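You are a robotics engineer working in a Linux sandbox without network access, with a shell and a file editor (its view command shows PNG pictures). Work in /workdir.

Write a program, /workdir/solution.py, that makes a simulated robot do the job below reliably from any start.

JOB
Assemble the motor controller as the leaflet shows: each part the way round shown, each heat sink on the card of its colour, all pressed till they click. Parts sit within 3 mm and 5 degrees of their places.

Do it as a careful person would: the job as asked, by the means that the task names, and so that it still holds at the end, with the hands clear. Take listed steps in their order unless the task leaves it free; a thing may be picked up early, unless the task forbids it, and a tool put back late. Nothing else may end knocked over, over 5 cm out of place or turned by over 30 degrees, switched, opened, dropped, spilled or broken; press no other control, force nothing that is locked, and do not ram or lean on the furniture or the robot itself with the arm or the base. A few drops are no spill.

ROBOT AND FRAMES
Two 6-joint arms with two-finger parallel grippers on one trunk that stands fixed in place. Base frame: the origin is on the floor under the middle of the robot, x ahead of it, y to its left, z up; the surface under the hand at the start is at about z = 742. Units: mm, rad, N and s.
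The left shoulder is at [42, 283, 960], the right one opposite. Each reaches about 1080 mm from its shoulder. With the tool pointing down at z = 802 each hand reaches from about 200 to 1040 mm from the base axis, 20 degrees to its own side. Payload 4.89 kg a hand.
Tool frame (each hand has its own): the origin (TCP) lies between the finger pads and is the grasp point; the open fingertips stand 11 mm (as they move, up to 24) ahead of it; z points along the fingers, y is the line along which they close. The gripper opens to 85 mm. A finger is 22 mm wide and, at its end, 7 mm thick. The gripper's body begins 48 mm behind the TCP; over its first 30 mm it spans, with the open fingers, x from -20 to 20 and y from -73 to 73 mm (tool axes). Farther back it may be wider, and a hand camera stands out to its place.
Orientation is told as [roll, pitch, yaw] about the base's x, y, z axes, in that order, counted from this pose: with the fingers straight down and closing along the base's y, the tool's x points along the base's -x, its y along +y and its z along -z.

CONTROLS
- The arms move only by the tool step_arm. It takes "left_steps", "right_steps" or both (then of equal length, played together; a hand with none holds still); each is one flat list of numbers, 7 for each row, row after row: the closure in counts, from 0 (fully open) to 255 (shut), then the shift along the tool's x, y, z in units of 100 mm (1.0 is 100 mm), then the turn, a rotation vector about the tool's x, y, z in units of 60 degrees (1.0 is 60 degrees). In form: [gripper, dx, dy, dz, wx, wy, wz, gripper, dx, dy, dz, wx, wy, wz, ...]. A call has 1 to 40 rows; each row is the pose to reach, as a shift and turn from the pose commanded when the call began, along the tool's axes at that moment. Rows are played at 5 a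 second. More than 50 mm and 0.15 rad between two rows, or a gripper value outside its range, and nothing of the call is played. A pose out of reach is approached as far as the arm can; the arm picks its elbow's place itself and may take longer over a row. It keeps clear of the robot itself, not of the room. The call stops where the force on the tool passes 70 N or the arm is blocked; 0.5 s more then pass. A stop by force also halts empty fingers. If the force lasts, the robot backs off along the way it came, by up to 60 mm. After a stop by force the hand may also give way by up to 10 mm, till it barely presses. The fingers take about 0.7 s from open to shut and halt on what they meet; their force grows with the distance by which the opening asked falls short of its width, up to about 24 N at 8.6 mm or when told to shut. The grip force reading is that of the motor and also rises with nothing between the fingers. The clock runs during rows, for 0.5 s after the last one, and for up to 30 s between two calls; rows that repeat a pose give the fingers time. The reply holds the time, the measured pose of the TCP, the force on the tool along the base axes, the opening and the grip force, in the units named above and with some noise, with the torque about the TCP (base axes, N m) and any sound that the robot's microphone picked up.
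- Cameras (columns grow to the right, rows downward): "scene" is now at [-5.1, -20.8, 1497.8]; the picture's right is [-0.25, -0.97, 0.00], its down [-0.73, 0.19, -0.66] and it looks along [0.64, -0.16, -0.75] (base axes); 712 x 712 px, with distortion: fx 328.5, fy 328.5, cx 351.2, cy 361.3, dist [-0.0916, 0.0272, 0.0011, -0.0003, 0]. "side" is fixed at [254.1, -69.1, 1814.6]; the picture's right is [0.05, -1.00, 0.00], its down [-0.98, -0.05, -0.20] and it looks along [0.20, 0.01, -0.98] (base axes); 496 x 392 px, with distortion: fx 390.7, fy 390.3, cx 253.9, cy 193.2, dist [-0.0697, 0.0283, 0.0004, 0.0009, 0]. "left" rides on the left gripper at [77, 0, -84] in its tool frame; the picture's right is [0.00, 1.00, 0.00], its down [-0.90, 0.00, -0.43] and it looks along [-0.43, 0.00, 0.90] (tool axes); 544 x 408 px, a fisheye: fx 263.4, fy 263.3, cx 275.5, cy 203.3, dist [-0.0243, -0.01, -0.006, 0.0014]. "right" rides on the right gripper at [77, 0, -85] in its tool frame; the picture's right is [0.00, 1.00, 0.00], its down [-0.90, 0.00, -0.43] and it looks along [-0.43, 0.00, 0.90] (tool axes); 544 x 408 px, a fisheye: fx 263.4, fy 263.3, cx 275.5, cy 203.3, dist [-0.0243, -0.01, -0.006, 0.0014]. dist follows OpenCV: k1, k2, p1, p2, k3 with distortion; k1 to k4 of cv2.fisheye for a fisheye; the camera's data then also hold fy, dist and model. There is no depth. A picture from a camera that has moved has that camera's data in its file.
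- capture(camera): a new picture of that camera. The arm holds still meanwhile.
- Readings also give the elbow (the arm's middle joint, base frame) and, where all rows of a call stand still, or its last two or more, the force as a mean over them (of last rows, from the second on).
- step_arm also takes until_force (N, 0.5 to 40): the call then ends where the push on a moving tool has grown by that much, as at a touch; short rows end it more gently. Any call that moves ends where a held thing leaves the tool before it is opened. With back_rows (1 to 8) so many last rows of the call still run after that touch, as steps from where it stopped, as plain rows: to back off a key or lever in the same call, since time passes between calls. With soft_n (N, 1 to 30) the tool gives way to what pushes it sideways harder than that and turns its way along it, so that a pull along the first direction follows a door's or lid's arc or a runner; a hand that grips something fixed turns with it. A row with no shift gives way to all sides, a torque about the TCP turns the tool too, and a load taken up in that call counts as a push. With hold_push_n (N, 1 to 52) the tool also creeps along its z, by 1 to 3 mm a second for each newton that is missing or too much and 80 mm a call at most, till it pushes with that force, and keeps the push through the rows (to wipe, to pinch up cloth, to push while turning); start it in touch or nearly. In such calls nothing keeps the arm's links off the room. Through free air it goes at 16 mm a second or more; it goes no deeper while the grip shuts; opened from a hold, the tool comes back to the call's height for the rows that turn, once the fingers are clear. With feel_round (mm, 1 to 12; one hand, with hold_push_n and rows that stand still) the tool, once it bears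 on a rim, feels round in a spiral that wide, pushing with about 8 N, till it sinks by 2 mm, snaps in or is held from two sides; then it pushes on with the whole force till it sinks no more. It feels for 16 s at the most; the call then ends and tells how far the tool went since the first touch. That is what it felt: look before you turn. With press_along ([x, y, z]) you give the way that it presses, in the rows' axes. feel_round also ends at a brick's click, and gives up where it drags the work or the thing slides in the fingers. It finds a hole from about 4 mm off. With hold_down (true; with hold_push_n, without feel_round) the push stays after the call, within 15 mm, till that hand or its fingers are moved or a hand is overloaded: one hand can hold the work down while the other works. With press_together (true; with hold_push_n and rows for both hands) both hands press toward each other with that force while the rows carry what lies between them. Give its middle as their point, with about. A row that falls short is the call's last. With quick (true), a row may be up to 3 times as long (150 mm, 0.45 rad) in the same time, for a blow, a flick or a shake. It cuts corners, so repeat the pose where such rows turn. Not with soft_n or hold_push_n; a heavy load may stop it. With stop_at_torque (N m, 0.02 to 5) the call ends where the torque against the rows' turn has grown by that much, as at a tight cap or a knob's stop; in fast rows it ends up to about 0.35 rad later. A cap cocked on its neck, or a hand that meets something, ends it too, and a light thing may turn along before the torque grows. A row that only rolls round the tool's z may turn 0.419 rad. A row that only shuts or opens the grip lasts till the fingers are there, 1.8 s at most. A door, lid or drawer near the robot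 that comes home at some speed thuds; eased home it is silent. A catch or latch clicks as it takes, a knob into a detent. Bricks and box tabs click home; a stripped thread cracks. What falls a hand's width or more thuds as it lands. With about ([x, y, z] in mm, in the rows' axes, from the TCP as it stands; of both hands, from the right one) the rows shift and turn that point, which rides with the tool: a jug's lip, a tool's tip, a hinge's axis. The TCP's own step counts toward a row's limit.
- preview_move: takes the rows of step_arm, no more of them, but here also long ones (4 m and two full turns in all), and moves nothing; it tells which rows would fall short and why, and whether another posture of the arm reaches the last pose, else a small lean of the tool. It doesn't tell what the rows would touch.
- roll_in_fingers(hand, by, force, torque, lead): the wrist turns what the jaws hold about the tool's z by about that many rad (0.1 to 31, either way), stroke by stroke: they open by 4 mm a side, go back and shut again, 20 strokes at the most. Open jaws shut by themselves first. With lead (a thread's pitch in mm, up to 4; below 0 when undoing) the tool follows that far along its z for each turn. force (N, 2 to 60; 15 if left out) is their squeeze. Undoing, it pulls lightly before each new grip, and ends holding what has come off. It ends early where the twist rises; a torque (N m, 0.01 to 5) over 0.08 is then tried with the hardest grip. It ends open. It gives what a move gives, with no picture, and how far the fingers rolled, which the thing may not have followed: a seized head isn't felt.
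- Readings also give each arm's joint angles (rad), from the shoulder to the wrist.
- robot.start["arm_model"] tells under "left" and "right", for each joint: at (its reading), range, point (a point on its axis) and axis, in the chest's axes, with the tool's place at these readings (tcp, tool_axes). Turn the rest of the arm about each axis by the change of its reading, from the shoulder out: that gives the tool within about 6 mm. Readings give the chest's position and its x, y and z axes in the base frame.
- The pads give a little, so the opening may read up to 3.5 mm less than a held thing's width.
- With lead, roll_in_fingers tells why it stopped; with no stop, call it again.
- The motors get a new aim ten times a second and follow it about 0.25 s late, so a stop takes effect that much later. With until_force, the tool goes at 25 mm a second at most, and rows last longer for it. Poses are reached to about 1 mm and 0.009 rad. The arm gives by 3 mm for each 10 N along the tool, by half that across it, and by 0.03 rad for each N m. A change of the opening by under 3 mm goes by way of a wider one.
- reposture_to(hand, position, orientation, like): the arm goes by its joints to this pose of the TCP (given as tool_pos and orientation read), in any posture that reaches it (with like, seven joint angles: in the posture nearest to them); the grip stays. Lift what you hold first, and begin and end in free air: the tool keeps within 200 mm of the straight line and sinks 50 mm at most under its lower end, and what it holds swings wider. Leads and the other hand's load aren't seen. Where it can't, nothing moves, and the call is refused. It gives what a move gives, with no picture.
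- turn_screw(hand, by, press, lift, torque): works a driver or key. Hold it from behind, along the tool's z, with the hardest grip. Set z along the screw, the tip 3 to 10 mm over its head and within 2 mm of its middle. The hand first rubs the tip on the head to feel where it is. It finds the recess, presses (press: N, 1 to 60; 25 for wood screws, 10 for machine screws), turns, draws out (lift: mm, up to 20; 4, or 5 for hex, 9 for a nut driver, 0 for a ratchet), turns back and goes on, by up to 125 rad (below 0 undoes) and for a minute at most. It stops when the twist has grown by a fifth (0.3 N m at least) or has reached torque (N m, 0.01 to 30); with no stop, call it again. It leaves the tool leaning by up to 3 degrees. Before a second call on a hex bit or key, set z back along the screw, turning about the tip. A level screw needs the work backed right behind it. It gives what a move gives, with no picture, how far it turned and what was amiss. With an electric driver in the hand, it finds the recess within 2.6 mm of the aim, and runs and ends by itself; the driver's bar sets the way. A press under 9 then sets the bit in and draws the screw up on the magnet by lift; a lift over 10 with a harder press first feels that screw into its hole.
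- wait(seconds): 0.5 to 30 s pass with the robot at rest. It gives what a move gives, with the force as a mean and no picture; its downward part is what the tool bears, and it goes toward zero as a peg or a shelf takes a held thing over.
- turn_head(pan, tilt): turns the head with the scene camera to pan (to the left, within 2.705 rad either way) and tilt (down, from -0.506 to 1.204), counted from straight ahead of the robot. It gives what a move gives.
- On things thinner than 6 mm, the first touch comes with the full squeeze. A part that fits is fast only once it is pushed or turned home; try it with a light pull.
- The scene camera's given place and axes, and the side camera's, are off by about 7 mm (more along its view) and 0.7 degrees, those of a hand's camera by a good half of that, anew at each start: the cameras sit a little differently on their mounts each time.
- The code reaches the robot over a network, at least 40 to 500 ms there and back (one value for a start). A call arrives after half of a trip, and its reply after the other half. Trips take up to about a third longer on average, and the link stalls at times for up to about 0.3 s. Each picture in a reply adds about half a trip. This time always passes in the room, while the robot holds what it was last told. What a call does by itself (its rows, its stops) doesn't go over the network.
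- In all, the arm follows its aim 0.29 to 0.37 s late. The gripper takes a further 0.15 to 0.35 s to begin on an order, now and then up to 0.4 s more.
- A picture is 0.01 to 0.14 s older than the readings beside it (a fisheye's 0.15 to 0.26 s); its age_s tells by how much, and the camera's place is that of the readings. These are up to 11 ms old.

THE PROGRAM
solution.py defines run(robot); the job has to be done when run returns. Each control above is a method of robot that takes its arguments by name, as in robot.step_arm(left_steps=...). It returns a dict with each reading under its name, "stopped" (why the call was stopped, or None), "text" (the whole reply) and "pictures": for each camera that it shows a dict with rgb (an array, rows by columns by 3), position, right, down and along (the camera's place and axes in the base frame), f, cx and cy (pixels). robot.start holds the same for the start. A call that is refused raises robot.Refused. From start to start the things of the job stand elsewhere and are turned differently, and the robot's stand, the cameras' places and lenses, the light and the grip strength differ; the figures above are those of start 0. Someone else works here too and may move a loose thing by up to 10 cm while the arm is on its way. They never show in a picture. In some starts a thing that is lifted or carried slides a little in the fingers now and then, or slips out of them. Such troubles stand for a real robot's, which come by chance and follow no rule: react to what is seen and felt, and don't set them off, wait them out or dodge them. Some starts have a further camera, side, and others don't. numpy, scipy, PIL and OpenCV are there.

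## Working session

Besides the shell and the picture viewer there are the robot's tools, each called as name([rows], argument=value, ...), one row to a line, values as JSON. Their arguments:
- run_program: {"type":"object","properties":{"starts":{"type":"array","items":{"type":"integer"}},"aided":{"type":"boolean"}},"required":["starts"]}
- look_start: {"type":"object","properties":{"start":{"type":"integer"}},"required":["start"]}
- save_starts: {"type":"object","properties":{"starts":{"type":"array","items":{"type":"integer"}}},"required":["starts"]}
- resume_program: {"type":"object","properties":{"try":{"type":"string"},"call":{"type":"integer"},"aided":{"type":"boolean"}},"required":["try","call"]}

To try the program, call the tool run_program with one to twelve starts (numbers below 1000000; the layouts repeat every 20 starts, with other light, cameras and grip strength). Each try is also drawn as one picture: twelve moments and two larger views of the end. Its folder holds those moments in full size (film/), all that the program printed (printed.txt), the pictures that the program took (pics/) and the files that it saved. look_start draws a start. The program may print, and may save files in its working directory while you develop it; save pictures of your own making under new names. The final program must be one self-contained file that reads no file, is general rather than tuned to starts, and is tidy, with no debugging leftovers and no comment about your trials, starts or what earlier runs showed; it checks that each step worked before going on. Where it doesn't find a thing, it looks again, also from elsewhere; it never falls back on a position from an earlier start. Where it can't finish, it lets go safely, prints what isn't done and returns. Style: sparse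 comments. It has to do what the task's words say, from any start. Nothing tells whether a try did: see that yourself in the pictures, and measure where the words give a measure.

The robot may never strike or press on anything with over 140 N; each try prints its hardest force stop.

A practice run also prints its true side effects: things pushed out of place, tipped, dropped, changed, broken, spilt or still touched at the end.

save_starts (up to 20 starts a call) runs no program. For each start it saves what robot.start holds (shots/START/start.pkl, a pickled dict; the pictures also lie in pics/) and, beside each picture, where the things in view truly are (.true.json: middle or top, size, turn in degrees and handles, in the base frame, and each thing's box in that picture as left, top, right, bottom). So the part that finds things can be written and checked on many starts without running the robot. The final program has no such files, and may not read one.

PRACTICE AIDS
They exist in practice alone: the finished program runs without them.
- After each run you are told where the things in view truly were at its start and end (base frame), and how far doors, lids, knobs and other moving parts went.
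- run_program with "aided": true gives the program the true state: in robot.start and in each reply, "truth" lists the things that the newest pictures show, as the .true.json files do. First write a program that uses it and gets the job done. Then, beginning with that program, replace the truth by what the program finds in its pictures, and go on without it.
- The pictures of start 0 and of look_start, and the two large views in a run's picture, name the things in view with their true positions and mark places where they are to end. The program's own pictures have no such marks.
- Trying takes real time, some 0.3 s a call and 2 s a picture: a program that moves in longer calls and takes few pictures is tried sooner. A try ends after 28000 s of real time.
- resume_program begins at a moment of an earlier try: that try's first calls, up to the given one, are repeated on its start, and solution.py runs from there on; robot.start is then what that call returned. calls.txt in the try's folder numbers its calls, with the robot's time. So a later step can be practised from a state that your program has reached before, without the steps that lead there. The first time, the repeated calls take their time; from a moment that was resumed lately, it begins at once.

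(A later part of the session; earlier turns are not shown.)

View /workdir/v.png

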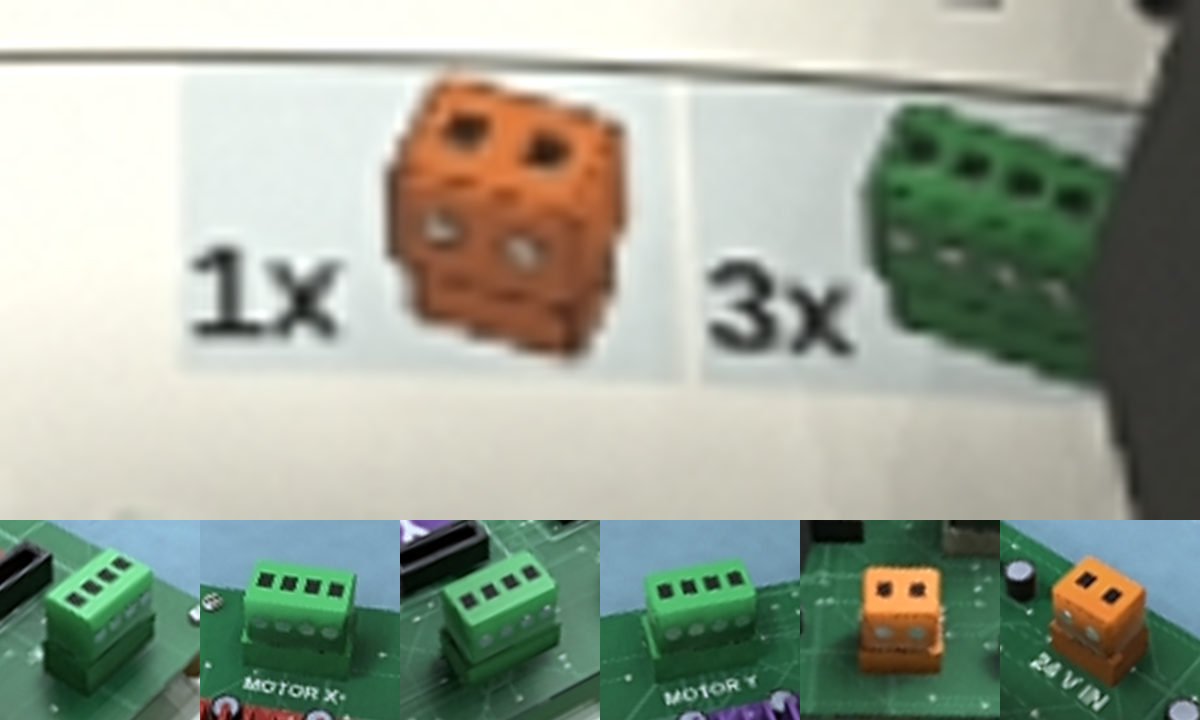

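run_program(starts=[101,103,104,106,108,109,111,114,116,118,119,120], aided=true)

```text
start 101: the program ran to its end; ended at 921 s after 460 calls; force stops 0; side effects: none; picture: runs/036_start101/film.png
truly, at the start (base frame, mm): red driver card middle [420.0, 2.0, 750.0], turned -81.0 degrees; red heat sink middle [669.0, 91.0, 750.0], turned 78.0 degrees; purple driver card middle [532.0, 53.0, 750.0], turned 104.0 degrees; purple heat sink middle [700.0, -47.0, 750.0], turned 58.0 degrees; blue driver card middle [436.0, -110.0, 750.0], turned -51.0 degrees; blue heat sink middle [494.0, -235.0, 750.0], turned -54.0 degrees; green terminal block middle [794.0, -305.0, 752.0], turned 117.0 degrees; green terminal block middle [447.0, -267.0, 752.0], turned -153.0 degrees; green terminal block middle [484.0, -468.0, 752.0], turned -53.0 degrees; orange terminal block middle [440.0, -339.0, 752.0], turned 168.0 degrees; black relay middle [602.0, -419.0, 756.0], turned 40.0 degrees; black relay middle [767.0, -366.0, 756.0], turned 6.0 degrees; black relay middle [411.0, -474.0, 756.0], turned 157.0 degrees; red blade fuse middle [819.0, -388.0, 744.0], turned -104.0 degrees; yellow blade fuse middle [505.0, -304.0, 744.0], turned 28.0 degrees; processor module middle [902.0, 29.0, 749.0], turned 47.0 degrees
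truly, at the end (base frame, mm): red driver card middle [627.0, -160.0, 772.0], turned -90.0 degrees; red heat sink middle [627.0, -160.0, 784.0], turned 90.0 degrees; purple driver card middle [627.0, -208.0, 772.0], turned -90.0 degrees; purple heat sink middle [627.0, -208.0, 784.0], turned 90.0 degrees; blue driver card middle [627.0, -256.0, 772.0], turned -90.0 degrees; blue heat sink middle [627.0, -256.0, 784.0], turned -90.0 degrees; green terminal block middle [673.0, -160.0, 775.0], turned 90.0 degrees; green terminal block middle [673.0, -208.0, 775.0], turned -91.0 degrees; green terminal block middle [673.0, -256.0, 775.0], turned -90.0 degrees; orange terminal block middle [673.0, -326.0, 775.0], turned 90.0 degrees; black relay middle [635.0, -304.0, 779.0], turned -90.0 degrees; black relay middle [599.0, -304.0, 779.0], turned -90.0 degrees; black relay middle [563.0, -304.0, 779.0], turned -90.0 degrees; red blade fuse middle [635.0, -348.0, 775.0], turned 90.0 degrees; yellow blade fuse middle [603.0, -348.0, 775.0], turned 90.0 degrees; processor module middle [565.0, -161.0, 773.0], turned -90.0 degrees
All 19 parts have clicked in.

start 103: the program ran to its end; ended at 1263 s after 366 calls; force stops 0; side effects: none; picture: runs/036_start103/film.png
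truly, at the start (base frame, mm): red driver card middle [741.0, 130.0, 750.0], turned -65.0 degrees; red heat sink middle [521.0, 75.0, 750.0], turned -85.0 degrees; purple driver card middle [431.0, -90.0, 750.0], turned 116.0 degrees; purple heat sink middle [417.0, -30.0, 750.0], turned -150.0 degrees; blue driver card middle [356.0, 95.0, 750.0], turned -78.0 degrees; blue heat sink middle [651.0, 93.0, 750.0], turned -39.0 degrees; green terminal block middle [627.0, -382.0, 752.0], turned 179.0 degrees; green terminal block middle [838.0, -426.0, 752.0], turned -157.0 degrees; green terminal block middle [381.0, -203.0, 752.0], turned 62.0 degrees; orange terminal block middle [650.0, -338.0, 752.0], turned -165.0 degrees; black relay middle [280.0, -278.0, 756.0], turned 115.0 degrees; black relay middle [421.0, -301.0, 756.0], turned 40.0 degrees; black relay middle [362.0, -115.0, 756.0], turned -67.0 degrees; red blade fuse middle [749.0, -268.0, 744.0], turned 3.0 degrees; yellow blade fuse middle [657.0, 47.0, 744.0], turned -57.0 degrees; processor module middle [604.0, 152.0, 749.0], turned -95.0 degrees
truly, at the end (base frame, mm): red driver card middle [741.0, 130.0, 750.0], turned -65.0 degrees; red heat sink middle [521.0, 75.0, 750.0], turned -85.0 degrees; purple driver card middle [431.0, -90.0, 750.0], turned 116.0 degrees; purple heat sink middle [417.0, -30.0, 750.0], turned -150.0 degrees; blue driver card middle [356.0, 95.0, 750.0], turned -78.0 degrees; blue heat sink middle [651.0, 93.0, 750.0], turned -39.0 degrees; green terminal block middle [623.0, -60.0, 775.0], turned 90.0 degrees; green terminal block middle [897.0, -381.0, 752.0], turned -156.0 degrees; green terminal block middle [623.0, -108.0, 775.0], turned 90.0 degrees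; orange terminal block middle [650.0, -338.0, 752.0], turned -165.0 degrees; black relay middle [280.0, -278.0, 756.0], turned 115.0 degrees; black relay middle [421.0, -301.0, 756.0], turned 40.0 degrees; black relay middle [362.0, -115.0, 756.0], turned -67.0 degrees; red blade fuse middle [749.0, -268.0, 744.0], turned 3.0 degrees; yellow blade fuse middle [657.0, 47.0, 744.0], turned -57.0 degrees; processor module middle [604.0, 152.0, 749.0], turned -95.0 degrees
TROUBLE the fingers missed the green terminal
TROUBLE no room to grip the green terminal
TROUBLE no room to grip the green terminal
TROUBLE no green terminal is in sight
TROUBLE no green terminal is in sight
TROUBLE no green terminal is in sight
TROUBLE no green terminal is in sight
TROUBLE no green terminal is in sight
TROUBLE no green terminal is in sight
TROUBLE no green terminal is in sight
TROUBLE no green terminal is in sight
TROUBLE no green terminal is in sight
TROUBLE no green terminal is in sight
TROUBLE no green terminal is in sight
TROUBLE no green terminal is in sight
Stopped: no green terminal is in sight.
Not fitted: green terminal, orange terminal, red card, purple card, blue card, red heat sink, purple heat sink, blue heat sink, relay, relay, relay, red fuse, yellow fuse, display, processor, knob, knob.

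start 104: the program ran to its end; ended at 1140 s after 473 calls; force stops 0; side effects: none; picture: runs/036_start104/film.png
truly, at the start (base frame, mm): red driver card middle [634.0, 11.0, 750.0], turned -123.0 degrees; red heat sink middle [426.0, 118.0, 750.0], turned 114.0 degrees; purple driver card middle [808.0, 68.0, 750.0], turned 95.0 degrees; purple heat sink middle [658.0, 137.0, 750.0], turned -43.0 degrees; blue driver card middle [818.0, -73.0, 750.0], turned -155.0 degrees; blue heat sink middle [423.0, -61.0, 750.0], turned 7.0 degrees; green terminal block middle [467.0, -348.0, 752.0], turned 11.0 degrees; green terminal block middle [549.0, -275.0, 752.0], turned 137.0 degrees; green terminal block middle [811.0, -474.0, 752.0], turned -100.0 degrees; orange terminal block middle [658.0, -339.0, 752.0], turned 151.0 degrees; black relay middle [454.0, -112.0, 756.0], turned -168.0 degrees; black relay middle [599.0, -360.0, 756.0], turned 71.0 degrees; black relay middle [612.0, -442.0, 756.0], turned 131.0 degrees; red blade fuse middle [822.0, -135.0, 744.0], turned -76.0 degrees; yellow blade fuse middle [662.0, -506.0, 744.0], turned 38.0 degrees; processor module middle [591.0, 215.0, 749.0], turned -129.0 degrees
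truly, at the end (base frame, mm): red driver card middle [677.0, -60.0, 772.0], turned -90.0 degrees; red heat sink middle [677.0, -60.0, 784.0], turned 90.0 degrees; purple driver card middle [677.0, -108.0, 773.0], turned -90.0 degrees; purple heat sink middle [677.0, -108.0, 784.0], turned -90.0 degrees; blue driver card middle [677.0, -155.0, 772.0], turned -90.0 degrees; blue heat sink middle [677.0, -155.0, 784.0], turned 90.0 degrees; green terminal block middle [723.0, -60.0, 775.0], turned 90.0 degrees; green terminal block middle [723.0, -108.0, 775.0], turned 91.0 degrees; green terminal block middle [723.0, -156.0, 775.0], turned -90.0 degrees; orange terminal block middle [723.0, -226.0, 775.0], turned -90.0 degrees; black relay middle [649.0, -204.0, 779.0], turned -90.0 degrees; black relay middle [685.0, -204.0, 779.0], turned -90.0 degrees; black relay middle [613.0, -204.0, 779.0], turned -90.0 degrees; red blade fuse middle [685.0, -247.0, 776.0], turned 90.0 degrees; yellow blade fuse middle [653.0, -248.0, 776.0], turned 90.0 degrees; processor module middle [615.0, -61.0, 774.0], turned -91.0 degrees
TROUBLE the fingers missed the blue card
All 19 parts have clicked in.

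start 106: the program ran to its end; ended at 996 s after 450 calls; force stops 0; side effects: none; picture: runs/036_start106/film.png
truly, at the start (base frame, mm): red driver card middle [720.0, -85.0, 750.0], turned -129.0 degrees; red heat sink middle [802.0, 93.0, 750.0], turned -18.0 degrees; purple driver card middle [497.0, 69.0, 750.0], turned 130.0 degrees; purple heat sink middle [641.0, 123.0, 750.0], turned -155.0 degrees; blue driver card middle [634.0, 53.0, 750.0], turned 68.0 degrees; blue heat sink middle [394.0, -156.0, 750.0], turned 121.0 degrees; green terminal block middle [683.0, -237.0, 752.0], turned -31.0 degrees; green terminal block middle [365.0, -333.0, 752.0], turned 138.0 degrees; green terminal block middle [692.0, -286.0, 752.0], turned -126.0 degrees; orange terminal block middle [557.0, -538.0, 752.0], turned 117.0 degrees; black relay middle [511.0, -482.0, 756.0], turned -107.0 degrees; black relay middle [444.0, -321.0, 756.0], turned 52.0 degrees; black relay middle [738.0, -265.0, 756.0], turned 39.0 degrees; red blade fuse middle [700.0, -507.0, 744.0], turned -48.0 degrees; yellow blade fuse middle [743.0, -201.0, 744.0], turned 29.0 degrees; processor module middle [511.0, -322.0, 749.0], turned -93.0 degrees
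truly, at the end (base frame, mm): red driver card middle [577.0, -60.0, 772.0], turned -90.0 degrees; red heat sink middle [577.0, -60.0, 784.0], turned -90.0 degrees; purple driver card middle [577.0, -108.0, 772.0], turned -90.0 degrees; purple heat sink middle [577.0, -108.0, 784.0], turned -90.0 degrees; blue driver card middle [577.0, -156.0, 772.0], turned -90.0 degrees; blue heat sink middle [577.0, -156.0, 784.0], turned 90.0 degrees; green terminal block middle [623.0, -108.0, 775.0], turned -90.0 degrees; green terminal block middle [623.0, -60.0, 775.0], turned 90.0 degrees; green terminal block middle [623.0, -156.0, 775.0], turned -90.0 degrees; orange terminal block middle [623.0, -226.0, 775.0], turned -90.0 degrees; black relay middle [513.0, -204.0, 779.0], turned -90.0 degrees; black relay middle [549.0, -204.0, 779.0], turned -90.0 degrees; black relay middle [585.0, -204.0, 779.0], turned -91.0 degrees; red blade fuse middle [585.0, -248.0, 776.0], turned 90.0 degrees; yellow blade fuse middle [553.0, -248.0, 776.0], turned 90.0 degrees; processor module middle [515.0, -61.0, 774.0], turned -90.0 degrees
All 19 parts have clicked in.

start 108: the program ran to its end; ended at 919 s after 416 calls; force stops 0; side effects: none; picture: runs/036_start108/film.png
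truly, at the start (base frame, mm): red driver card middle [702.0, 88.0, 750.0], turned -109.0 degrees; red heat sink middle [547.0, 28.0, 750.0], turned 143.0 degrees; purple driver card middle [754.0, -285.0, 750.0], turned 100.0 degrees; purple heat sink middle [374.0, -29.0, 750.0], turned -96.0 degrees; blue driver card middle [842.0, 156.0, 750.0], turned -154.0 degrees; blue heat sink middle [556.0, 174.0, 750.0], turned -136.0 degrees; green terminal block middle [504.0, -162.0, 752.0], turned 2.0 degrees; green terminal block middle [574.0, -343.0, 752.0], turned -12.0 degrees; green terminal block middle [421.0, -68.0, 752.0], turned 174.0 degrees; orange terminal block middle [833.0, -406.0, 752.0], turned 133.0 degrees; black relay middle [753.0, -202.0, 756.0], turned 123.0 degrees; black relay middle [507.0, -355.0, 756.0], turned -3.0 degrees; black relay middle [700.0, -342.0, 756.0], turned 143.0 degrees; red blade fuse middle [599.0, -450.0, 744.0], turned -135.0 degrees; yellow blade fuse middle [648.0, -366.0, 744.0], turned 93.0 degrees; processor module middle [700.0, 193.0, 749.0], turned -71.0 degrees
truly, at the end (base frame, mm): red driver card middle [627.0, -60.0, 772.0], turned -90.0 degrees; red heat sink middle [627.0, -60.0, 784.0], turned 90.0 degrees; purple driver card middle [627.0, -107.0, 772.0], turned -90.0 degrees; purple heat sink middle [627.0, -107.0, 784.0], turned -90.0 degrees; blue driver card middle [627.0, -156.0, 772.0], turned -90.0 degrees; blue heat sink middle [627.0, -156.0, 784.0], turned -90.0 degrees; green terminal block middle [673.0, -60.0, 775.0], turned 90.0 degrees; green terminal block middle [673.0, -156.0, 775.0], turned 90.0 degrees; green terminal block middle [673.0, -108.0, 775.0], turned 90.0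 degrees; orange terminal block middle [673.0, -226.0, 775.0], turned 90.0 degrees; black relay middle [635.0, -204.0, 779.0], turned -90.0 degrees; black relay middle [599.0, -204.0, 779.0], turned -91.0 degrees; black relay middle [563.0, -204.0, 779.0], turned -90.0 degrees; red blade fuse middle [635.0, -248.0, 775.0], turned 90.0 degrees; yellow blade fuse middle [603.0, -248.0, 775.0], turned 90.0 degrees; processor module middle [565.0, -61.0, 775.0], turned -90.0 degrees
All 19 parts have clicked in.

start 109: the program ran to its end; ended at 932 s after 429 calls; force stops 0; side effects: none; picture: runs/036_start109/film.png
truly, at the start (base frame, mm): red driver card middle [613.0, 54.0, 750.0], turned 31.0 degrees; red heat sink middle [547.0, 52.0, 750.0], turned -84.0 degrees; purple driver card middle [810.0, -9.0, 750.0], turned 10.0 degrees; purple heat sink middle [498.0, -228.0, 750.0], turned 97.0 degrees; blue driver card middle [589.0, 144.0, 750.0], turned -56.0 degrees; blue heat sink middle [708.0, 212.0, 750.0], turned 62.0 degrees; green terminal block middle [493.0, -131.0, 752.0], turned -18.0 degrees; green terminal block middle [831.0, -287.0, 752.0], turned -113.0 degrees; green terminal block middle [561.0, -336.0, 752.0], turned -176.0 degrees; orange terminal block middle [468.0, -289.0, 752.0], turned -126.0 degrees; black relay middle [798.0, -182.0, 756.0], turned 1.0 degrees; black relay middle [619.0, -474.0, 756.0], turned -145.0 degrees; black relay middle [783.0, -222.0, 756.0], turned 162.0 degrees; red blade fuse middle [782.0, -280.0, 744.0], turned 105.0 degrees; yellow blade fuse middle [709.0, -353.0, 744.0], turned 72.0 degrees; processor module middle [762.0, 156.0, 749.0], turned -161.0 degrees
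truly, at the end (base frame, mm): red driver card middle [677.0, -60.0, 773.0], turned -90.0 degrees; red heat sink middle [677.0, -60.0, 784.0], turned -90.0 degrees; purple driver card middle [677.0, -108.0, 772.0], turned -90.0 degrees; purple heat sink middle [677.0, -108.0, 784.0], turned 90.0 degrees; blue driver card middle [677.0, -156.0, 773.0], turned -90.0 degrees; blue heat sink middle [677.0, -156.0, 784.0], turned 90.0 degrees; green terminal block middle [723.0, -60.0, 775.0], turned -90.0 degrees; green terminal block middle [723.0, -156.0, 775.0], turned -90.0 degrees; green terminal block middle [723.0, -108.0, 775.0], turned -90.0 degrees; orange terminal block middle [723.0, -226.0, 775.0], turned -90.0 degrees; black relay middle [649.0, -204.0, 779.0], turned -90.0 degrees; black relay middle [685.0, -204.0, 779.0], turned -90.0 degrees; black relay middle [613.0, -204.0, 779.0], turned -89.0 degrees; red blade fuse middle [685.0, -248.0, 775.0], turned 90.0 degrees; yellow blade fuse middle [653.0, -248.0, 775.0], turned 90.0 degrees; processor module middle [615.0, -61.0, 774.0], turned -90.0 degrees
TROUBLE the fingers missed the yellow fuse
All 19 parts have clicked in.

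start 111: the program ran to its end; ended at 820 s after 405 calls; force stops 0; side effects: none; picture: runs/036_start111/film.png
truly, at the start (base frame, mm): red driver card middle [583.0, 56.0, 750.0], turned -1.0 degrees; red heat sink middle [715.0, 197.0, 750.0], turned -130.0 degrees; purple driver card middle [650.0, 47.0, 750.0], turned 119.0 degrees; purple heat sink middle [442.0, -51.0, 750.0], turned -118.0 degrees; blue driver card middle [347.0, -134.0, 750.0], turned -171.0 degrees; blue heat sink middle [736.0, -76.0, 750.0], turned 18.0 degrees; green terminal block middle [450.0, -152.0, 752.0], turned -76.0 degrees; green terminal block middle [617.0, -303.0, 752.0], turned -110.0 degrees; green terminal block middle [560.0, -497.0, 752.0], turned 87.0 degrees; orange terminal block middle [409.0, -236.0, 752.0], turned -179.0 degrees; black relay middle [452.0, -278.0, 756.0], turned -153.0 degrees; black relay middle [675.0, -179.0, 756.0], turned -115.0 degrees; black relay middle [666.0, -469.0, 756.0], turned 91.0 degrees; red blade fuse middle [394.0, -179.0, 744.0], turned 5.0 degrees; yellow blade fuse middle [643.0, -359.0, 744.0], turned 141.0 degrees; processor module middle [596.0, 203.0, 749.0], turned 179.0 degrees
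truly, at the end (base frame, mm): red driver card middle [577.0, -60.0, 772.0], turned -90.0 degrees; red heat sink middle [577.0, -60.0, 784.0], turned -90.0 degrees; purple driver card middle [577.0, -108.0, 772.0], turned -90.0 degrees; purple heat sink middle [577.0, -108.0, 784.0], turned -90.0 degrees; blue driver card middle [577.0, -156.0, 772.0], turned -89.0 degrees; blue heat sink middle [577.0, -156.0, 784.0], turned 90.0 degrees; green terminal block middle [623.0, -108.0, 775.0], turned -90.0 degrees; green terminal block middle [623.0, -60.0, 775.0], turned -90.0 degrees; green terminal block middle [623.0, -156.0, 775.0], turned 90.0 degrees; orange terminal block middle [623.0, -226.0, 775.0], turned 90.0 degrees; black relay middle [549.0, -204.0, 780.0], turned -90.0 degrees; black relay middle [585.0, -204.0, 779.0], turned -90.0 degrees; black relay middle [513.0, -204.0, 779.0], turned -90.0 degrees; red blade fuse middle [585.0, -248.0, 776.0], turned 90.0 degrees; yellow blade fuse middle [553.0, -248.0, 775.0], turned 90.0 degrees; processor module middle [515.0, -61.0, 775.0], turned -90.0 degrees
All 19 parts have clicked in.

start 114: the program ran to its end; ended at 973 s after 416 calls; force stops 0; side effects: none; picture: runs/036_start114/film.png
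truly, at the start (base frame, mm): red driver card middle [614.0, 30.0, 750.0], turned -168.0 degrees; red heat sink middle [657.0, 118.0, 750.0], turned 46.0 degrees; purple driver card middle [467.0, -197.0, 750.0], turned 169.0 degrees; purple heat sink middle [505.0, 109.0, 750.0], turned 30.0 degrees; blue driver card middle [729.0, -15.0, 750.0], turned 25.0 degrees; blue heat sink middle [713.0, 157.0, 750.0], turned -127.0 degrees; green terminal block middle [528.0, -137.0, 752.0], turned -114.0 degrees; green terminal block middle [735.0, -551.0, 752.0], turned 36.0 degrees; green terminal block middle [758.0, -462.0, 752.0], turned 148.0 degrees; orange terminal block middle [571.0, -379.0, 752.0], turned -145.0 degrees; black relay middle [594.0, -456.0, 756.0], turned -114.0 degrees; black relay middle [636.0, -561.0, 756.0], turned 170.0 degrees; black relay middle [645.0, -376.0, 756.0], turned -79.0 degrees; red blade fuse middle [500.0, -341.0, 744.0], turned 152.0 degrees; yellow blade fuse middle [500.0, -262.0, 744.0], turned -128.0 degrees; processor module middle [728.0, 86.0, 749.0], turned -168.0 degrees
truly, at the end (base frame, mm): red driver card middle [677.0, -110.0, 772.0], turned -90.0 degrees; red heat sink middle [677.0, -110.0, 784.0], turned 90.0 degrees; purple driver card middle [677.0, -158.0, 772.0], turned -90.0 degrees; purple heat sink middle [677.0, -158.0, 784.0], turned 90.0 degrees; blue driver card middle [677.0, -206.0, 773.0], turned -90.0 degrees; blue heat sink middle [677.0, -206.0, 784.0], turned -90.0 degrees; green terminal block middle [723.0, -110.0, 775.0], turned -90.0 degrees; green terminal block middle [723.0, -206.0, 775.0], turned 90.0 degrees; green terminal block middle [723.0, -158.0, 775.0], turned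 -90.0 degrees; orange terminal block middle [723.0, -276.0, 775.0], turned -90.0 degrees; black relay middle [649.0, -254.0, 779.0], turned -90.0 degrees; black relay middle [684.0, -254.0, 779.0], turned -90.0 degrees; black relay middle [613.0, -254.0, 779.0], turned -90.0 degrees; red blade fuse middle [685.0, -298.0, 776.0], turned 90.0 degrees; yellow blade fuse middle [653.0, -298.0, 776.0], turned 90.0 degrees; processor module middle [615.0, -111.0, 774.0], turned -89.0 degrees
All 19 parts have clicked in.

start 116: the program ran to its end; ended at 1753 s after 696 calls; force stops 0; side effects: none; picture: runs/036_start116/film.png
truly, at the start (base frame, mm): red driver card middle [710.0, -88.0, 750.0], turned -166.0 degrees; red heat sink middle [767.0, -75.0, 750.0], turned 131.0 degrees; purple driver card middle [805.0, 116.0, 750.0], turned -99.0 degrees; purple heat sink middle [477.0, -67.0, 750.0], turned 104.0 degrees; blue driver card middle [403.0, -119.0, 750.0], turned -72.0 degrees; blue heat sink middle [523.0, -3.0, 750.0], turned -107.0 degrees; green terminal block middle [488.0, -273.0, 752.0], turned -20.0 degrees; green terminal block middle [764.0, -218.0, 752.0], turned 132.0 degrees; green terminal block middle [443.0, -440.0, 752.0], turned -158.0 degrees; orange terminal block middle [684.0, -375.0, 752.0], turned 77.0 degrees; black relay middle [693.0, -446.0, 756.0], turned 124.0 degrees; black relay middle [703.0, -582.0, 756.0], turned -79.0 degrees; black relay middle [485.0, -128.0, 756.0], turned -162.0 degrees; red blade fuse middle [756.0, -552.0, 744.0], turned 130.0 degrees; yellow blade fuse middle [792.0, -185.0, 744.0], turned -161.0 degrees; processor module middle [653.0, 2.0, 749.0], turned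 -1.0 degrees
truly, at the end (base frame, mm): red driver card middle [627.0, -110.0, 772.0], turned -90.0 degrees; red heat sink middle [627.0, -110.0, 784.0], turned 90.0 degrees; purple driver card middle [627.0, -158.0, 772.0], turned -90.0 degrees; purple heat sink middle [627.0, -158.0, 784.0], turned -90.0 degrees; blue driver card middle [627.0, -206.0, 772.0], turned -90.0 degrees; blue heat sink middle [627.0, -206.0, 784.0], turned -90.0 degrees; green terminal block middle [673.0, -158.0, 775.0], turned -90.0 degrees; green terminal block middle [673.0, -110.0, 775.0], turned 91.0 degrees; green terminal block middle [673.0, -206.0, 775.0], turned -91.0 degrees; orange terminal block middle [673.0, -276.0, 775.0], turned 90.0 degrees; black relay middle [563.0, -254.0, 779.0], turned -91.0 degrees; black relay middle [599.0, -254.0, 779.0], turned -90.0 degrees; black relay middle [635.0, -254.0, 779.0], turned -90.0 degrees; red blade fuse middle [635.0, -298.0, 776.0], turned 90.0 degrees; yellow blade fuse middle [603.0, -298.0, 776.0], turned 90.0 degrees; processor module middle [565.0, -111.0, 772.0], turned -90.0 degrees
TROUBLE the purple heat sink does not click
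All 19 parts have clicked in.

start 118: the program ran to its end; ended at 1232 s after 452 calls; force stops 0; side effects: none; picture: runs/036_start118/film.png
truly, at the start (base frame, mm): red driver card middle [771.0, 161.0, 750.0], turned 75.0 degrees; red heat sink middle [664.0, 33.0, 750.0], turned 50.0 degrees; purple driver card middle [486.0, -37.0, 750.0], turned -160.0 degrees; purple heat sink middle [710.0, 99.0, 750.0], turned -85.0 degrees; blue driver card middle [520.0, -261.0, 750.0], turned -16.0 degrees; blue heat sink middle [730.0, 17.0, 750.0], turned -124.0 degrees; green terminal block middle [629.0, -346.0, 752.0], turned -108.0 degrees; green terminal block middle [880.0, -503.0, 752.0], turned -51.0 degrees; green terminal block middle [673.0, -381.0, 752.0], turned 36.0 degrees; orange terminal block middle [497.0, -103.0, 752.0], turned 115.0 degrees; black relay middle [578.0, -370.0, 756.0], turned -2.0 degrees; black relay middle [678.0, -340.0, 756.0], turned 160.0 degrees; black relay middle [790.0, -495.0, 756.0], turned 7.0 degrees; red blade fuse middle [396.0, -295.0, 744.0], turned 156.0 degrees; yellow blade fuse middle [786.0, -274.0, 744.0], turned 131.0 degrees; processor module middle [576.0, 63.0, 749.0], turned -124.0 degrees
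truly, at the end (base frame, mm): red driver card middle [677.0, -60.0, 772.0], turned -90.0 degrees; red heat sink middle [664.0, 33.0, 750.0], turned 50.0 degrees; purple driver card middle [677.0, -108.0, 773.0], turned -90.0 degrees; purple heat sink middle [710.0, 99.0, 750.0], turned -85.0 degrees; blue driver card middle [478.0, -69.0, 749.0], turned 138.0 degrees; blue heat sink middle [730.0, 17.0, 750.0], turned -124.0 degrees; green terminal block middle [723.0, -156.0, 775.0], turned -90.0 degrees; green terminal block middle [723.0, -60.0, 775.0], turned -90.0 degrees; green terminal block middle [723.0, -108.0, 775.0], turned 90.0 degrees; orange terminal block middle [723.0, -226.0, 775.0], turned 89.0 degrees; black relay middle [578.0, -370.0, 756.0], turned -2.0 degrees; black relay middle [678.0, -340.0, 756.0], turned 160.0 degrees; black relay middle [790.0, -495.0, 756.0], turned 7.0 degrees; red blade fuse middle [396.0, -295.0, 744.0], turned 156.0 degrees; yellow blade fuse middle [786.0, -274.0, 744.0], turned 131.0 degrees; processor module middle [576.0, 63.0, 749.0], turned -124.0 degrees
TROUBLE stopped on the way: stopped in row 34 (right hand): the held thing left the tool; the commanded pose
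TROUBLE stopped on the way: stopped in row 21 (right hand): the held thing left the tool; the commanded pose
Stopped: stopped on the way: stopped in row 21 (right hand): the held thing left the tool; the commanded pose is now the measured one.
Not fitted: blue card, red heat sink, purple heat sink, blue heat sink, relay, relay, relay, red fuse, yellow fuse, display, processor, knob, knob.

start 119: the program ran to its end; ended at 1073 s after 473 calls; force stops 0; side effects: none; picture: runs/036_start119/film.png
truly, at the start (base frame, mm): red driver card middle [831.0, 89.0, 750.0], turned 123.0 degrees; red heat sink middle [912.0, -148.0, 750.0], turned -127.0 degrees; purple driver card middle [603.0, -194.0, 750.0], turned 161.0 degrees; purple heat sink middle [786.0, 198.0, 750.0], turned 79.0 degrees; blue driver card middle [940.0, 47.0, 750.0], turned -168.0 degrees; blue heat sink middle [899.0, -83.0, 750.0], turned -140.0 degrees; green terminal block middle [781.0, -334.0, 752.0], turned -133.0 degrees; green terminal block middle [819.0, -394.0, 752.0], turned -50.0 degrees; green terminal block middle [776.0, -454.0, 752.0], turned -134.0 degrees; orange terminal block middle [509.0, -228.0, 752.0], turned -90.0 degrees; black relay middle [594.0, -135.0, 756.0], turned -43.0 degrees; black relay middle [904.0, -283.0, 756.0], turned -38.0 degrees; black relay middle [624.0, -418.0, 756.0], turned -143.0 degrees; red blade fuse middle [579.0, -311.0, 744.0], turned -5.0 degrees; yellow blade fuse middle [637.0, -324.0, 744.0], turned 61.0 degrees; processor module middle [905.0, -210.0, 749.0], turned 150.0 degrees
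truly, at the end (base frame, mm): red driver card middle [777.0, -60.0, 772.0], turned -90.0 degrees; red heat sink middle [777.0, -60.0, 784.0], turned -90.0 degrees; purple driver card middle [777.0, -108.0, 772.0], turned -90.0 degrees; purple heat sink middle [777.0, -108.0, 784.0], turned -90.0 degrees; blue driver card middle [777.0, -156.0, 772.0], turned -90.0 degrees; blue heat sink middle [777.0, -156.0, 784.0], turned -89.0 degrees; green terminal block middle [823.0, -156.0, 775.0], turned -90.0 degrees; green terminal block middle [823.0, -60.0, 775.0], turned -90.0 degrees; green terminal block middle [823.0, -108.0, 775.0], turned -90.0 degrees; orange terminal block middle [823.0, -226.0, 775.0], turned -90.0 degrees; black relay middle [749.0, -204.0, 779.0], turned -91.0 degrees; black relay middle [714.0, -204.0, 779.0], turned -90.0 degrees; black relay middle [785.0, -204.0, 779.0], turned -90.0 degrees; red blade fuse middle [785.0, -248.0, 775.0], turned 90.0 degrees; yellow blade fuse middle [753.0, -248.0, 776.0], turned 90.0 degrees; processor module middle [715.0, -61.0, 773.0], turned -90.0 degrees
All 19 parts have clicked in.

start 120: the program ran to its end; ended at 952 s after 441 calls; force stops 0; side effects: none; picture: runs/036_start120/film.png
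truly, at the start (base frame, mm): red driver card middle [466.0, 174.0, 750.0], turned 159.0 degrees; red heat sink middle [421.0, -173.0, 750.0], turned -33.0 degrees; purple driver card middle [744.0, 144.0, 750.0], turned -69.0 degrees; purple heat sink middle [641.0, 131.0, 750.0], turned 22.0 degrees; blue driver card middle [377.0, -42.0, 750.0], turned -62.0 degrees; blue heat sink middle [745.0, -42.0, 750.0], turned 82.0 degrees; green terminal block middle [445.0, -81.0, 752.0], turned 51.0 degrees; green terminal block middle [666.0, -59.0, 752.0], turned -160.0 degrees; green terminal block middle [710.0, -100.0, 752.0], turned 30.0 degrees; orange terminal block middle [558.0, -371.0, 752.0], turned 103.0 degrees; black relay middle [727.0, -447.0, 756.0], turned -72.0 degrees; black relay middle [447.0, -243.0, 756.0], turned -28.0 degrees; black relay middle [684.0, -222.0, 756.0], turned -63.0 degrees; red blade fuse middle [720.0, -167.0, 744.0], turned 115.0 degrees; yellow blade fuse middle [582.0, 105.0, 744.0], turned 123.0 degrees; processor module middle [475.0, 100.0, 749.0], turned -152.0 degrees
truly, at the end (base frame, mm): red driver card middle [577.0, -60.0, 772.0], turned -90.0 degrees; red heat sink middle [577.0, -60.0, 784.0], turned -90.0 degrees; purple driver card middle [577.0, -108.0, 773.0], turned -90.0 degrees; purple heat sink middle [577.0, -108.0, 784.0], turned 91.0 degrees; blue driver card middle [577.0, -156.0, 772.0], turned -90.0 degrees; blue heat sink middle [577.0, -156.0, 784.0], turned 90.0 degrees; green terminal block middle [623.0, -108.0, 775.0], turned 90.0 degrees; green terminal block middle [623.0, -156.0, 775.0], turned -90.0 degrees; green terminal block middle [623.0, -60.0, 775.0], turned 90.0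 degrees; orange terminal block middle [623.0, -226.0, 775.0], turned 90.0 degrees; black relay middle [513.0, -204.0, 779.0], turned -90.0 degrees; black relay middle [585.0, -204.0, 779.0], turned -90.0 degrees; black relay middle [549.0, -204.0, 779.0], turned -90.0 degrees; red blade fuse middle [585.0, -248.0, 775.0], turned 90.0 degrees; yellow blade fuse middle [553.0, -248.0, 776.0], turned 90.0 degrees; processor module middle [515.0, -61.0, 774.0], turned -90.0 degrees
TROUBLE the fingers missed the green terminal
All 19 parts have clicked in.
```

```bash
cd /workdir && grep -v "  reach" runs/036_start103/trace.txt | grep -A75 -m1 "===== green terminal (6" | sed 's/  */ /g' | cut -c1-190; grep -B12 -A3 -m1 "missed" runs/036_start103/trace.txt | sed 's/  */ /g' | cut -c1-190
```

```text
 211 #82 ===== green terminal (6, 58, 1) cpu 82 404
 213 #84 pic 16 search right 
 219 #86 pic 17 search right 
 224 #88 pic 18 search right 
 231 #90 pic 19 search right 
 234 #92 pic 20 search right 
 240 #94 pic 21 search right 
 246 #96 pic 22 search right 
 251 #98 pic 23 search right 
 255 #100 pic 24 search right 
 267 #102 pic 25 search right 
 282 #105 pic 26 search right 
 296 #108 pic 27 search right 
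 310 #111 pic 28 search right 
 320 #113 pic 29 search right 
 333 #116 pic 30 calibrate left 
 336 #118 pic 31 calibrate left 
 339 #120 pic 32 calibrate left 
 342 #122 pic 33 calibrate left 
 346 #124 pic 34 calibrate left 
 346 #124 cal 5 [ 565. -150. 763.7 -0. 0. -90.1] [-2.2 -5.4 -8. -0.5 -0.1 0.3] q 0.86
 363 #126 pic 35 search left 
 369 #128 pic 36 search left 
 374 #130 pic 37 search left 
 387 #133 pic 38 search left 
 392 #135 pic 39 search left 
 397 #137 pic 40 search left 
 402 #139 pic 41 search left 
 408 #141 pic 42 search left 
 414 #143 pic 43 search left 
 428 #146 pic 44 search left 
 432 #148 pic 45 search left 
 445 #151 pic 46 search left 
 459 #154 pic 47 search left 
 464 #156 pic 48 search left 
 473 #159 pic 49 suspects right 
 484 #161 pic 50 suspects right 
 500 #163 pic 51 suspects right 
 500 #163 suspects green terminal [array([ 625.5, -161.5, 781.7])]
 514 #165 pic 52 examine right 
 517 #167 pic 53 examine right 
 528 #170 pic 54 examine right 
 535 #172 pic 55 examine right 
 535 #172 stray [ 623.5 -153.5 774.7] [ 623.6 -156.5 768.7] [-0.9 0. -0.5] fit -0.29
 545 #174 pic 56 search right 
 554 #176 pic 57 search right 
 562 #178 pic 58 search right 
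 567 #180 pic 59 search right 
 578 #182 pic 60 search right 
 591 #185 pic 61 search right 
 597 #187 pic 62 search right 
 603 #189 pic 63 search right 
 608 #191 pic 64 search right 
 620 #194 pic 65 search right 
 638 #199 pic 66 search right 
 643 #201 pic 67 search right 
 649 #203 pic 68 search right 
 655 #205 pic 69 search right 
 663 #208 pic 70 search left 
 668 #210 pic 71 search left 
 672 #212 pic 72 search left 
 678 #214 pic 73 search left 
 682 #216 pic 74 search left 
 688 #218 pic 75 search left 
 692 #220 pic 76 search left 
 696 #222 pic 77 search left 
 709 #225 pic 78 search left 
 717 #227 pic 79 search left 
 721 #229 pic 80 search left 
 725 #231 pic 81 search left 
 738 #234 pic 82 search left 
 743 #236 pic 83 search left 
 752 #239 pic 84 search right 
 759 #241 pic 85 search right 
 769 #243 pic 86 search right 
 784 #246 pic 87 search right 
 77 #20 pic 8 search right 
 83 #22 pic 9 search right 
 83 #22 loose [('red heat sink', 522, 71, 0.91), ('blue heat sink', 653, 90, 0.95), ('orange terminal', 649, -338, 0.9), ('yellow fuse', 657, 46, 0.79), ('green terminal', 626, -381, 0.87), 
 83 #22 ===== green terminal (-90, 58, 1) cpu 55 270
 83 #22 clear_away right sc 1.95 w 27 lean 23 tilt 25 at [ 830.4 -422.6 775.7] to [315.5 -29.5] up [0. 0. 1.]
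 83 #22 plan [ 837.9 -426.5 752.2] fit 0.89 e 0.50 d 259 up 1.00 yaw 20 right table [315.5 -29.5] up 1.00 sc 1.95 w 27 lean 23/23 tip [ 2.3 1.3 12.2]
 97 #24 pic 10 approach right 
 97 #24 plan [ 838.4 -426.2 752.2] fit 0.99 e 0.82 d 195 up 1.00 yaw 22 right direct sc 1.68 w 22 lean 8/8 tip [-0. -3.4 11.9]
 110 #29 reach [ 838.5 -426.4 813.4] err [ 0.3 0.4 -0. ] [-0. 0.4 -0. ]
 113 #30 unti=5 [ 839.7 -427.9 778.9] F [0.1 0.4 0.3] w 30.9 
 114 #31 unti=5 [ 837.8 -426.5 776.7] F [ 0.3 -0.8 -0.2] w 30.9 
 123 #37 pic 11 look_about right 
 123 #37 >> TROUBLE the fingers missed the green terminal
 123 #37 plan [ 626.9 -381.7 752.2] fit 0.87 e 0.50 d 316 up 1.00 yaw 0 right direct sc 1.93 w 22 lean 0/0 tip [ 0. 0. 11.5]
 130 #39 pic 12 approach right 
 130 #39 plan [ 627.4 -381.5 752.2] fit 0.81 e 0.75 d 197 up 1.00 yaw -1 right direct sc 1.93 w 22 lean 0/0 tip [-0. -0. 11.5]
```

```bash
cd /workdir && grep -v "  reach" runs/036_start118/trace.txt | grep -A150 -m1 "===== blue card" | sed 's/  */ /g' | cut -c1-170
```

```text
 363 #152 ===== blue card (6, 12, 0.5) cpu 86 368
 363 #152 plan [ 520.5 -260.8 750.1] fit 0.74 e 0.50 d 337 up 1.00 yaw -20 right direct sc 1.71 w 34 lean 0/0 tip [0. 0. 6.3]
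 373 #155 pic 23 approach right 
 373 #155 plan [ 519.8 -260.2 750.1] fit 0.85 e 0.63 d 198 up 1.00 yaw -17 right direct sc 1.73 w 34 lean 0/0 tip [0. 0. 6.3]
 388 #160 unti=5 [ 519.7 -260.6 771.6] F [0.1 0.1 0.4] w 46.7 
 390 #161 picked w 33.8
 399 #163 [ 661.8 -165.8 835.7] F [-0.7 0.7 0.2] w 0.0 the held thing left the tool 
 399 #163 >> TROUBLE stopped on the way: stopped in row 34 (right hand): the held thing left the tool; the commanded pose
 401 #165 pic 24 look_about right 
 405 #167 pic 25 search right 
 409 #169 pic 26 search right 
 423 #172 pic 27 search right 
 428 #174 pic 28 search right 
 434 #176 pic 29 search right 
 438 #178 pic 30 search right 
 443 #180 pic 31 search right 
 447 #182 pic 32 search right 
 452 #184 pic 33 search right 
 462 #186 pic 34 search right 
 466 #188 pic 35 search right 
 471 #190 pic 36 search right 
 476 #192 pic 37 search right 
 490 #195 pic 38 search right 
 503 #198 pic 39 calibrate left 
 506 #200 pic 40 calibrate left 
 509 #202 pic 41 calibrate left 
 512 #204 pic 42 calibrate left 
 517 #206 pic 43 calibrate left 
 517 #206 cal 5 [ 665.2 -149.7 763.7 -0. 0. -90. ] [-0.4 0.5 -0.9 0.1 0.2 -0.1] q 0.75
 530 #208 pic 44 search left 
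 536 #210 pic 45 search left 
 543 #212 pic 46 search left 
 556 #215 pic 47 search left 
 563 #217 pic 48 search left 
 567 #219 pic 49 search left 
 580 #222 pic 50 search left 
 584 #224 pic 51 search left 
 588 #226 pic 52 search left 
 593 #228 pic 53 search left 
 596 #230 pic 54 search left 
 602 #232 pic 55 search left 
 606 #234 pic 56 search left 
 611 #236 pic 57 search left 
 622 #239 pic 58 suspects right 
 634 #241 pic 59 suspects right 
 645 #243 pic 60 suspects right 
 645 #243 suspects blue card [array([ 645.5, -173.5, 770.1]), array([ 617.5, -149.5, 770.1])]
 653 #245 pic 61 examine right 
 657 #247 pic 62 examine right 
 662 #249 pic 63 examine right 
 669 #251 pic 64 examine right 
 669 #251 stray [ 641.5 -175.5 775.1] [ 637.6 -168.4 775.5] [0.5 0. 0.9] fit 0.44
 669 #251 clear_away right sc 1.77 w 46 lean 12 tilt 0 at [ 643.8 -164.1 796. ] to [495.5 -49.5] up [0. 0. 1.]
 684 #256 unti=5 [ 643. -164. 796.5] F [-0.3 -0.3 0.2] w 58.8 
 686 #257 picked w 43.8
 692 #259 [523.3 -69.7 836.9] F [ 0.2 -0.1 0. ] w 0.0 the held thing left the tool 
 692 #259 >> TROUBLE stopped on the way: stopped in row 21 (right hand): the held thing left the tool; the commanded pose
 695 #261 pic 65 look_about right 
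 695 #261 clear_away right sc 2.13 w 46 lean 4 tilt 0 at [ 562.4 -113.7 768.6] to [495.5 -48.9] up [ 0. 0.1 -1. ]
 695 #261 plan [ 562.2 -115. 749. ] fit 0.69 e 0.09 d 199 up -1.00 yaw -9 right table [495.5 -48.9] up -1.00 sc 2.13 w 46 lean 4/4 tip [ 0. 0. 10.]
 707 #263 pic 66 approach right 
 707 #263 clear_away right sc 2.13 w 46 lean 4 tilt 0 at [ 562.8 -119. 768.6] to [495.5 -48.9] up [ 0. 0.1 -1. ]
 707 #263 plan [ 562.9 -120.4 749. ] fit 0.76 e 0.30 d 197 up -1.00 yaw 4 right table [495.5 -48.9] up -1.00 sc 2.13 w 46 lean 4/4 tip [-0. -0. 10.]
 725 #267 unti=5 [ 563. -119.5 768.3] F [ 0.6 -0.2 0. ] w 58.6 
 728 #268 picked w 34.0
 735 #272 unti=2 [495.4 -48.7 767.4] F [ 0.3 -0.7 1.7] w 34.0 touch 
 742 #277 pic 67 look_about right 
 742 #277 plan [500.3 -53.1 749. ] fit 0.73 e 0.47 d 185 up -1.00 yaw -89 right table [501. -44.] up -0.20 sc -3.64 w 34 lean 19/63 tip [ 0. 3.9 12.4]
 756 #279 pic 68 approach right 
 756 #279 plan [500.5 -50. 749. ] fit 0.94 e 0.75 d 189 up -1.00 yaw -90 right table [501. -44.] up -0.20 sc -3.58 w 34 lean 19/63 tip [-0. 3.9 12.4]
 773 #283 unti=5 [503.7 -50.1 767.1] F [-0.2 -0.7 -0.3] w 46.1 
 775 #284 picked w 34.2
 786 #288 unti=2 [508.5 -36.5 769.6] F [-0.8 0.9 0.1] w 34.2 touch 
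 794 #292 pic 69 look_about right 
 794 #292 plan [480.6 -66.4 749. ] fit 0.83 e 0.43 d 184 up -1.00 yaw 136 right table [501. -44.] up -0.20 sc -3.59 w 34 lean 19/63 tip [-0. 3.9 12.4]
 801 #294 pic 70 approach right 
 801 #294 plan [480.5 -66.2 749. ] fit 0.99 e 0.78 d 188 up -1.00 yaw 137 right table [501. -44.] up -0.20 sc -3.58 w 34 lean 19/63 tip [ 0. 3.9 12.4]
 817 #299 unti=5 [477.9 -68.5 767. ] F [ 0.1 0.1 -0.2] w 47.0 
 819 #300 picked w 33.9
 828 #304 unti=2 [508. -37.3 770.8] F [-0.7 0.2 1.1] w 33.9 touch 
 836 #308 pic 71 look_about right 
 836 #308 plan [476.2 -71. 749. ] fit 0.85 e 0.45 d 183 up -1.00 yaw 138 right table [501. -44.] up -0.20 sc -3.59 w 34 lean 19/63 tip [ 0. 3.9 12.4]
 844 #310 pic 72 approach right 
 844 #310 plan [476.3 -70.9 749. ] fit 1.00 e 0.81 d 189 up -1.00 yaw 138 right table [501. -44.] up -0.20 sc -3.58 w 34 lean 19/63 tip [ 0. 3.9 12.4]
 859 #314 unti=5 [473.5 -72.9 767.1] F [-0.3 0.1 -0.6] w 46.8 
 861 #315 picked w 33.8
 871 #319 unti=2 [507.4 -36.4 769.9] F [0.1 0. 1.7] w 33.8 touch 
 878 #323 pic 73 look_about right 
 878 #323 plan [477.5 -68.3 749. ] fit 0.84 e 0.50 d 184 up -1.00 yaw 137 right table [501. -44.] up -0.20 sc -3.59 w 34 lean 19/63 tip [ 0. 3.9 12.4]
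 885 #325 pic 74 approach right 
 885 #325 plan [477.6 -68.1 749. ] fit 0.96 e 0.75 d 189 up -1.00 yaw 137 right table [501. -44.] up -0.20 sc -3.58 w 34 lean 19/63 tip [ 0. 3.9 12.4]
 904 #331 unti=5 [475.2 -70.6 766.4] F [ 0. -0.9 -0.1] w 46.7 
 906 #332 picked w 33.9
 916 #336 unti=2 [508.6 -36.1 769.9] F [ 0. -0.2 1.5] w 33.9 touch 
 923 #340 pic 75 look_about right 
 923 #340 plan [479. -66.9 749. ] fit 0.83 e 0.47 d 184 up -1.00 yaw 137 right table [501. -44.] up -0.20 sc -3.59 w 34 lean 19/63 tip [ 0. 3.9 12.4]
 931 #342 pic 76 approach right 
 931 #342 plan [479.1 -67.1 749. ] fit 1.00 e 0.86 d 190 up -1.00 yaw 137 right table [501. -44.] up -0.20 sc -3.58 w 34 lean 19/63 tip [ 0. 3.9 12.4]
 950 #348 unti=5 [475.9 -69.7 767.3] F [-0.2 0.3 -0.5] w 46.7 
 952 #349 picked w 33.9
 961 #353 unti=2 [507.2 -36.2 771. ] F [ 0.3 -0.5 1.7] w 33.9 touch 
 968 #357 pic 77 look_about right 
 968 #357 plan [475.8 -68.7 749. ] fit 0.86 e 0.55 d 184 up -1.00 yaw 137 right table [501. -44.] up -0.20 sc -3.59 w 34 lean 19/63 tip [ 0. 3.9 12.4]
 977 #359 pic 78 approach right 
 977 #359 plan [476.1 -68.7 749. ] fit 0.97 e 0.75 d 188 up -1.00 yaw 137 right table [501. -44.] up -0.20 sc -3.58 w 34 lean 19/63 tip [ 0. 3.9 12.4]
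 996 #365 unti=5 [473.4 -71.8 767.4] F [ 0. 1.1 -0.3] w 46.7 
 997 #366 picked w 34.0
1007 #370 unti=2 [507.9 -37.1 770.9] F [ 0.2 -0.8 1.6] w 34.0 touch 
1014 #374 pic 79 look_about right 
1014 #374 plan [479.9 -66.5 749. ] fit 0.83 e 0.42 d 183 up -1.00 yaw 135 right table [501. -44.] up -0.20 sc -3.59 w 34 lean 19/63 tip [ 0. 3.9 12.4]
1024 #376 pic 80 approach right 
1024 #376 plan [480. -66.5 749. ] fit 1.00 e 0.80 d 189 up -1.00 yaw 135 right table [501. -44.] up -0.20 sc -3.58 w 34 lean 19/63 tip [ 0. 3.9 12.4]
1040 #380 unti=5 [477.3 -68.4 767.1] F [ 0.1 -1.2 0. ] w 46.8 
1042 #381 picked w 34.1
1051 #385 unti=2 [507.9 -36.9 772.4] F [-0.7 -0.4 1.5] w 34.1 touch 
1059 #389 pic 81 look_about right 
1059 #389 plan [474.3 -69.9 749. ] fit 0.86 e 0.53 d 184 up -1.00 yaw 136 right table [501. -44.] up -0.20 sc -3.59 w 34 lean 19/63 tip [-0. 3.9 12.4]
1066 #391 pic 82 approach right 
1066 #391 plan [474.8 -70.1 749. ] fit 0.95 e 0.75 d 190 up -1.00 yaw 136 right table [501. -44.] up -0.20 sc -3.59 w 34 lean 19/63 tip [ 0. 3.9 12.4]
1079 #395 unti=5 [472.4 -72.5 767.2] F [ 0.5 -0.1 -0.6] w 46.6 
1081 #396 picked w 34.2
1091 #400 unti=2 [508.4 -36.6 769.8] F [0. 0.2 2.4] w 34.2 touch 
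1098 #404 pic 83 look_about right 
1098 #404 plan [478.5 -68.8 749. ] fit 0.85 e 0.54 d 184 up -1.00 yaw 141 right table [501. -44.] up -0.20 sc -3.59 w 34 lean 19/63 tip [ 0. 3.9 12.4]
1107 #406 pic 84 approach right 
1107 #406 plan [478.5 -69. 749. ] fit 0.93 e 0.72 d 189 up -1.00 yaw 141 right table [501. -44.] up -0.20 sc -3.59 w 34 lean 19/63 tip [-0. 3.9 12.4]
1120 #410 unti=5 [477.7 -71.4 767.6] F [-0.4 -0.2 0.1] w 47.0 
1123 #411 picked w 34.3
1132 #415 unti=2 [508.9 -36.3 769.1] F [0.1 0.1 1. ] w 34.3 touch 
1139 #419 pic 85 look_about right 
1139 #419 plan [479.6 -67.8 749. ] fit 0.84 e 0.51 d 184 up -1.00 yaw 137 right table [501. -44.] up -0.20 sc -3.59 w 34 lean 19/63 tip [-0. 3.9 12.4]
1147 #421 pic 86 approach right 
1147 #421 plan [479.8 -68. 749. ] fit 1.00 e 0.82 d 189 up -1.00 yaw 137 right table [501. -44.] up -0.20 sc -3.58 w 34 lean 19/63 tip [-0. 3.9 12.4]
1163 #426 unti=5 [477.3 -70.4 766.5] F [-0.1 0. -0.1] w 46.8 
1165 #427 picked w 33.9
1175 #431 unti=2 [507.9 -37.6 769.8] F [-0.3 0.5 1. ] w 33.9 touch 
1182 #435 pic 87 look_about right 
1182 #435 plan [478.1 -69.7 749. ] fit 0.86 e 0.56 d 184 up -1.00 yaw 138 right table [501. -44.] up -0.20 sc -3.59 w 34 lean 19/63 tip [ 0. 3.9 12.4]
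1190 #437 pic 88 approach right 
1190 #437 plan [478.2 -70.3 749. ] fit 0.98 e 0.76 d 190 up -1.00 yaw 138 right table [501. -44.] up -0.20 sc -3.58 w 34 lean 19/63 tip [ 0. 3.9 12.4]
1205 #442 unti=5 [475.7 -73.5 765.9] F [-0.7 -0.5 0.1] w 46.9 
1207 #443 picked w 34.3
1216 #447 unti=2 [508.6 -36.9 771.1] F [-0.3 0.3 0.4] w 34.3 touch 
1224 #451 pic 89 look_about right 
1224 #451 >> Stopped: stopped on the way: stopped in row 21 (right hand): the held thing left the tool; the commanded pose is now the measured one.
1232 #452 >> Not fitted: blue card, red heat sink, purple heat sink, blue heat sink, relay, relay, relay, red fuse, yellow fuse, display, processor, knob, knob.
1232 #452 end cpu 369
```

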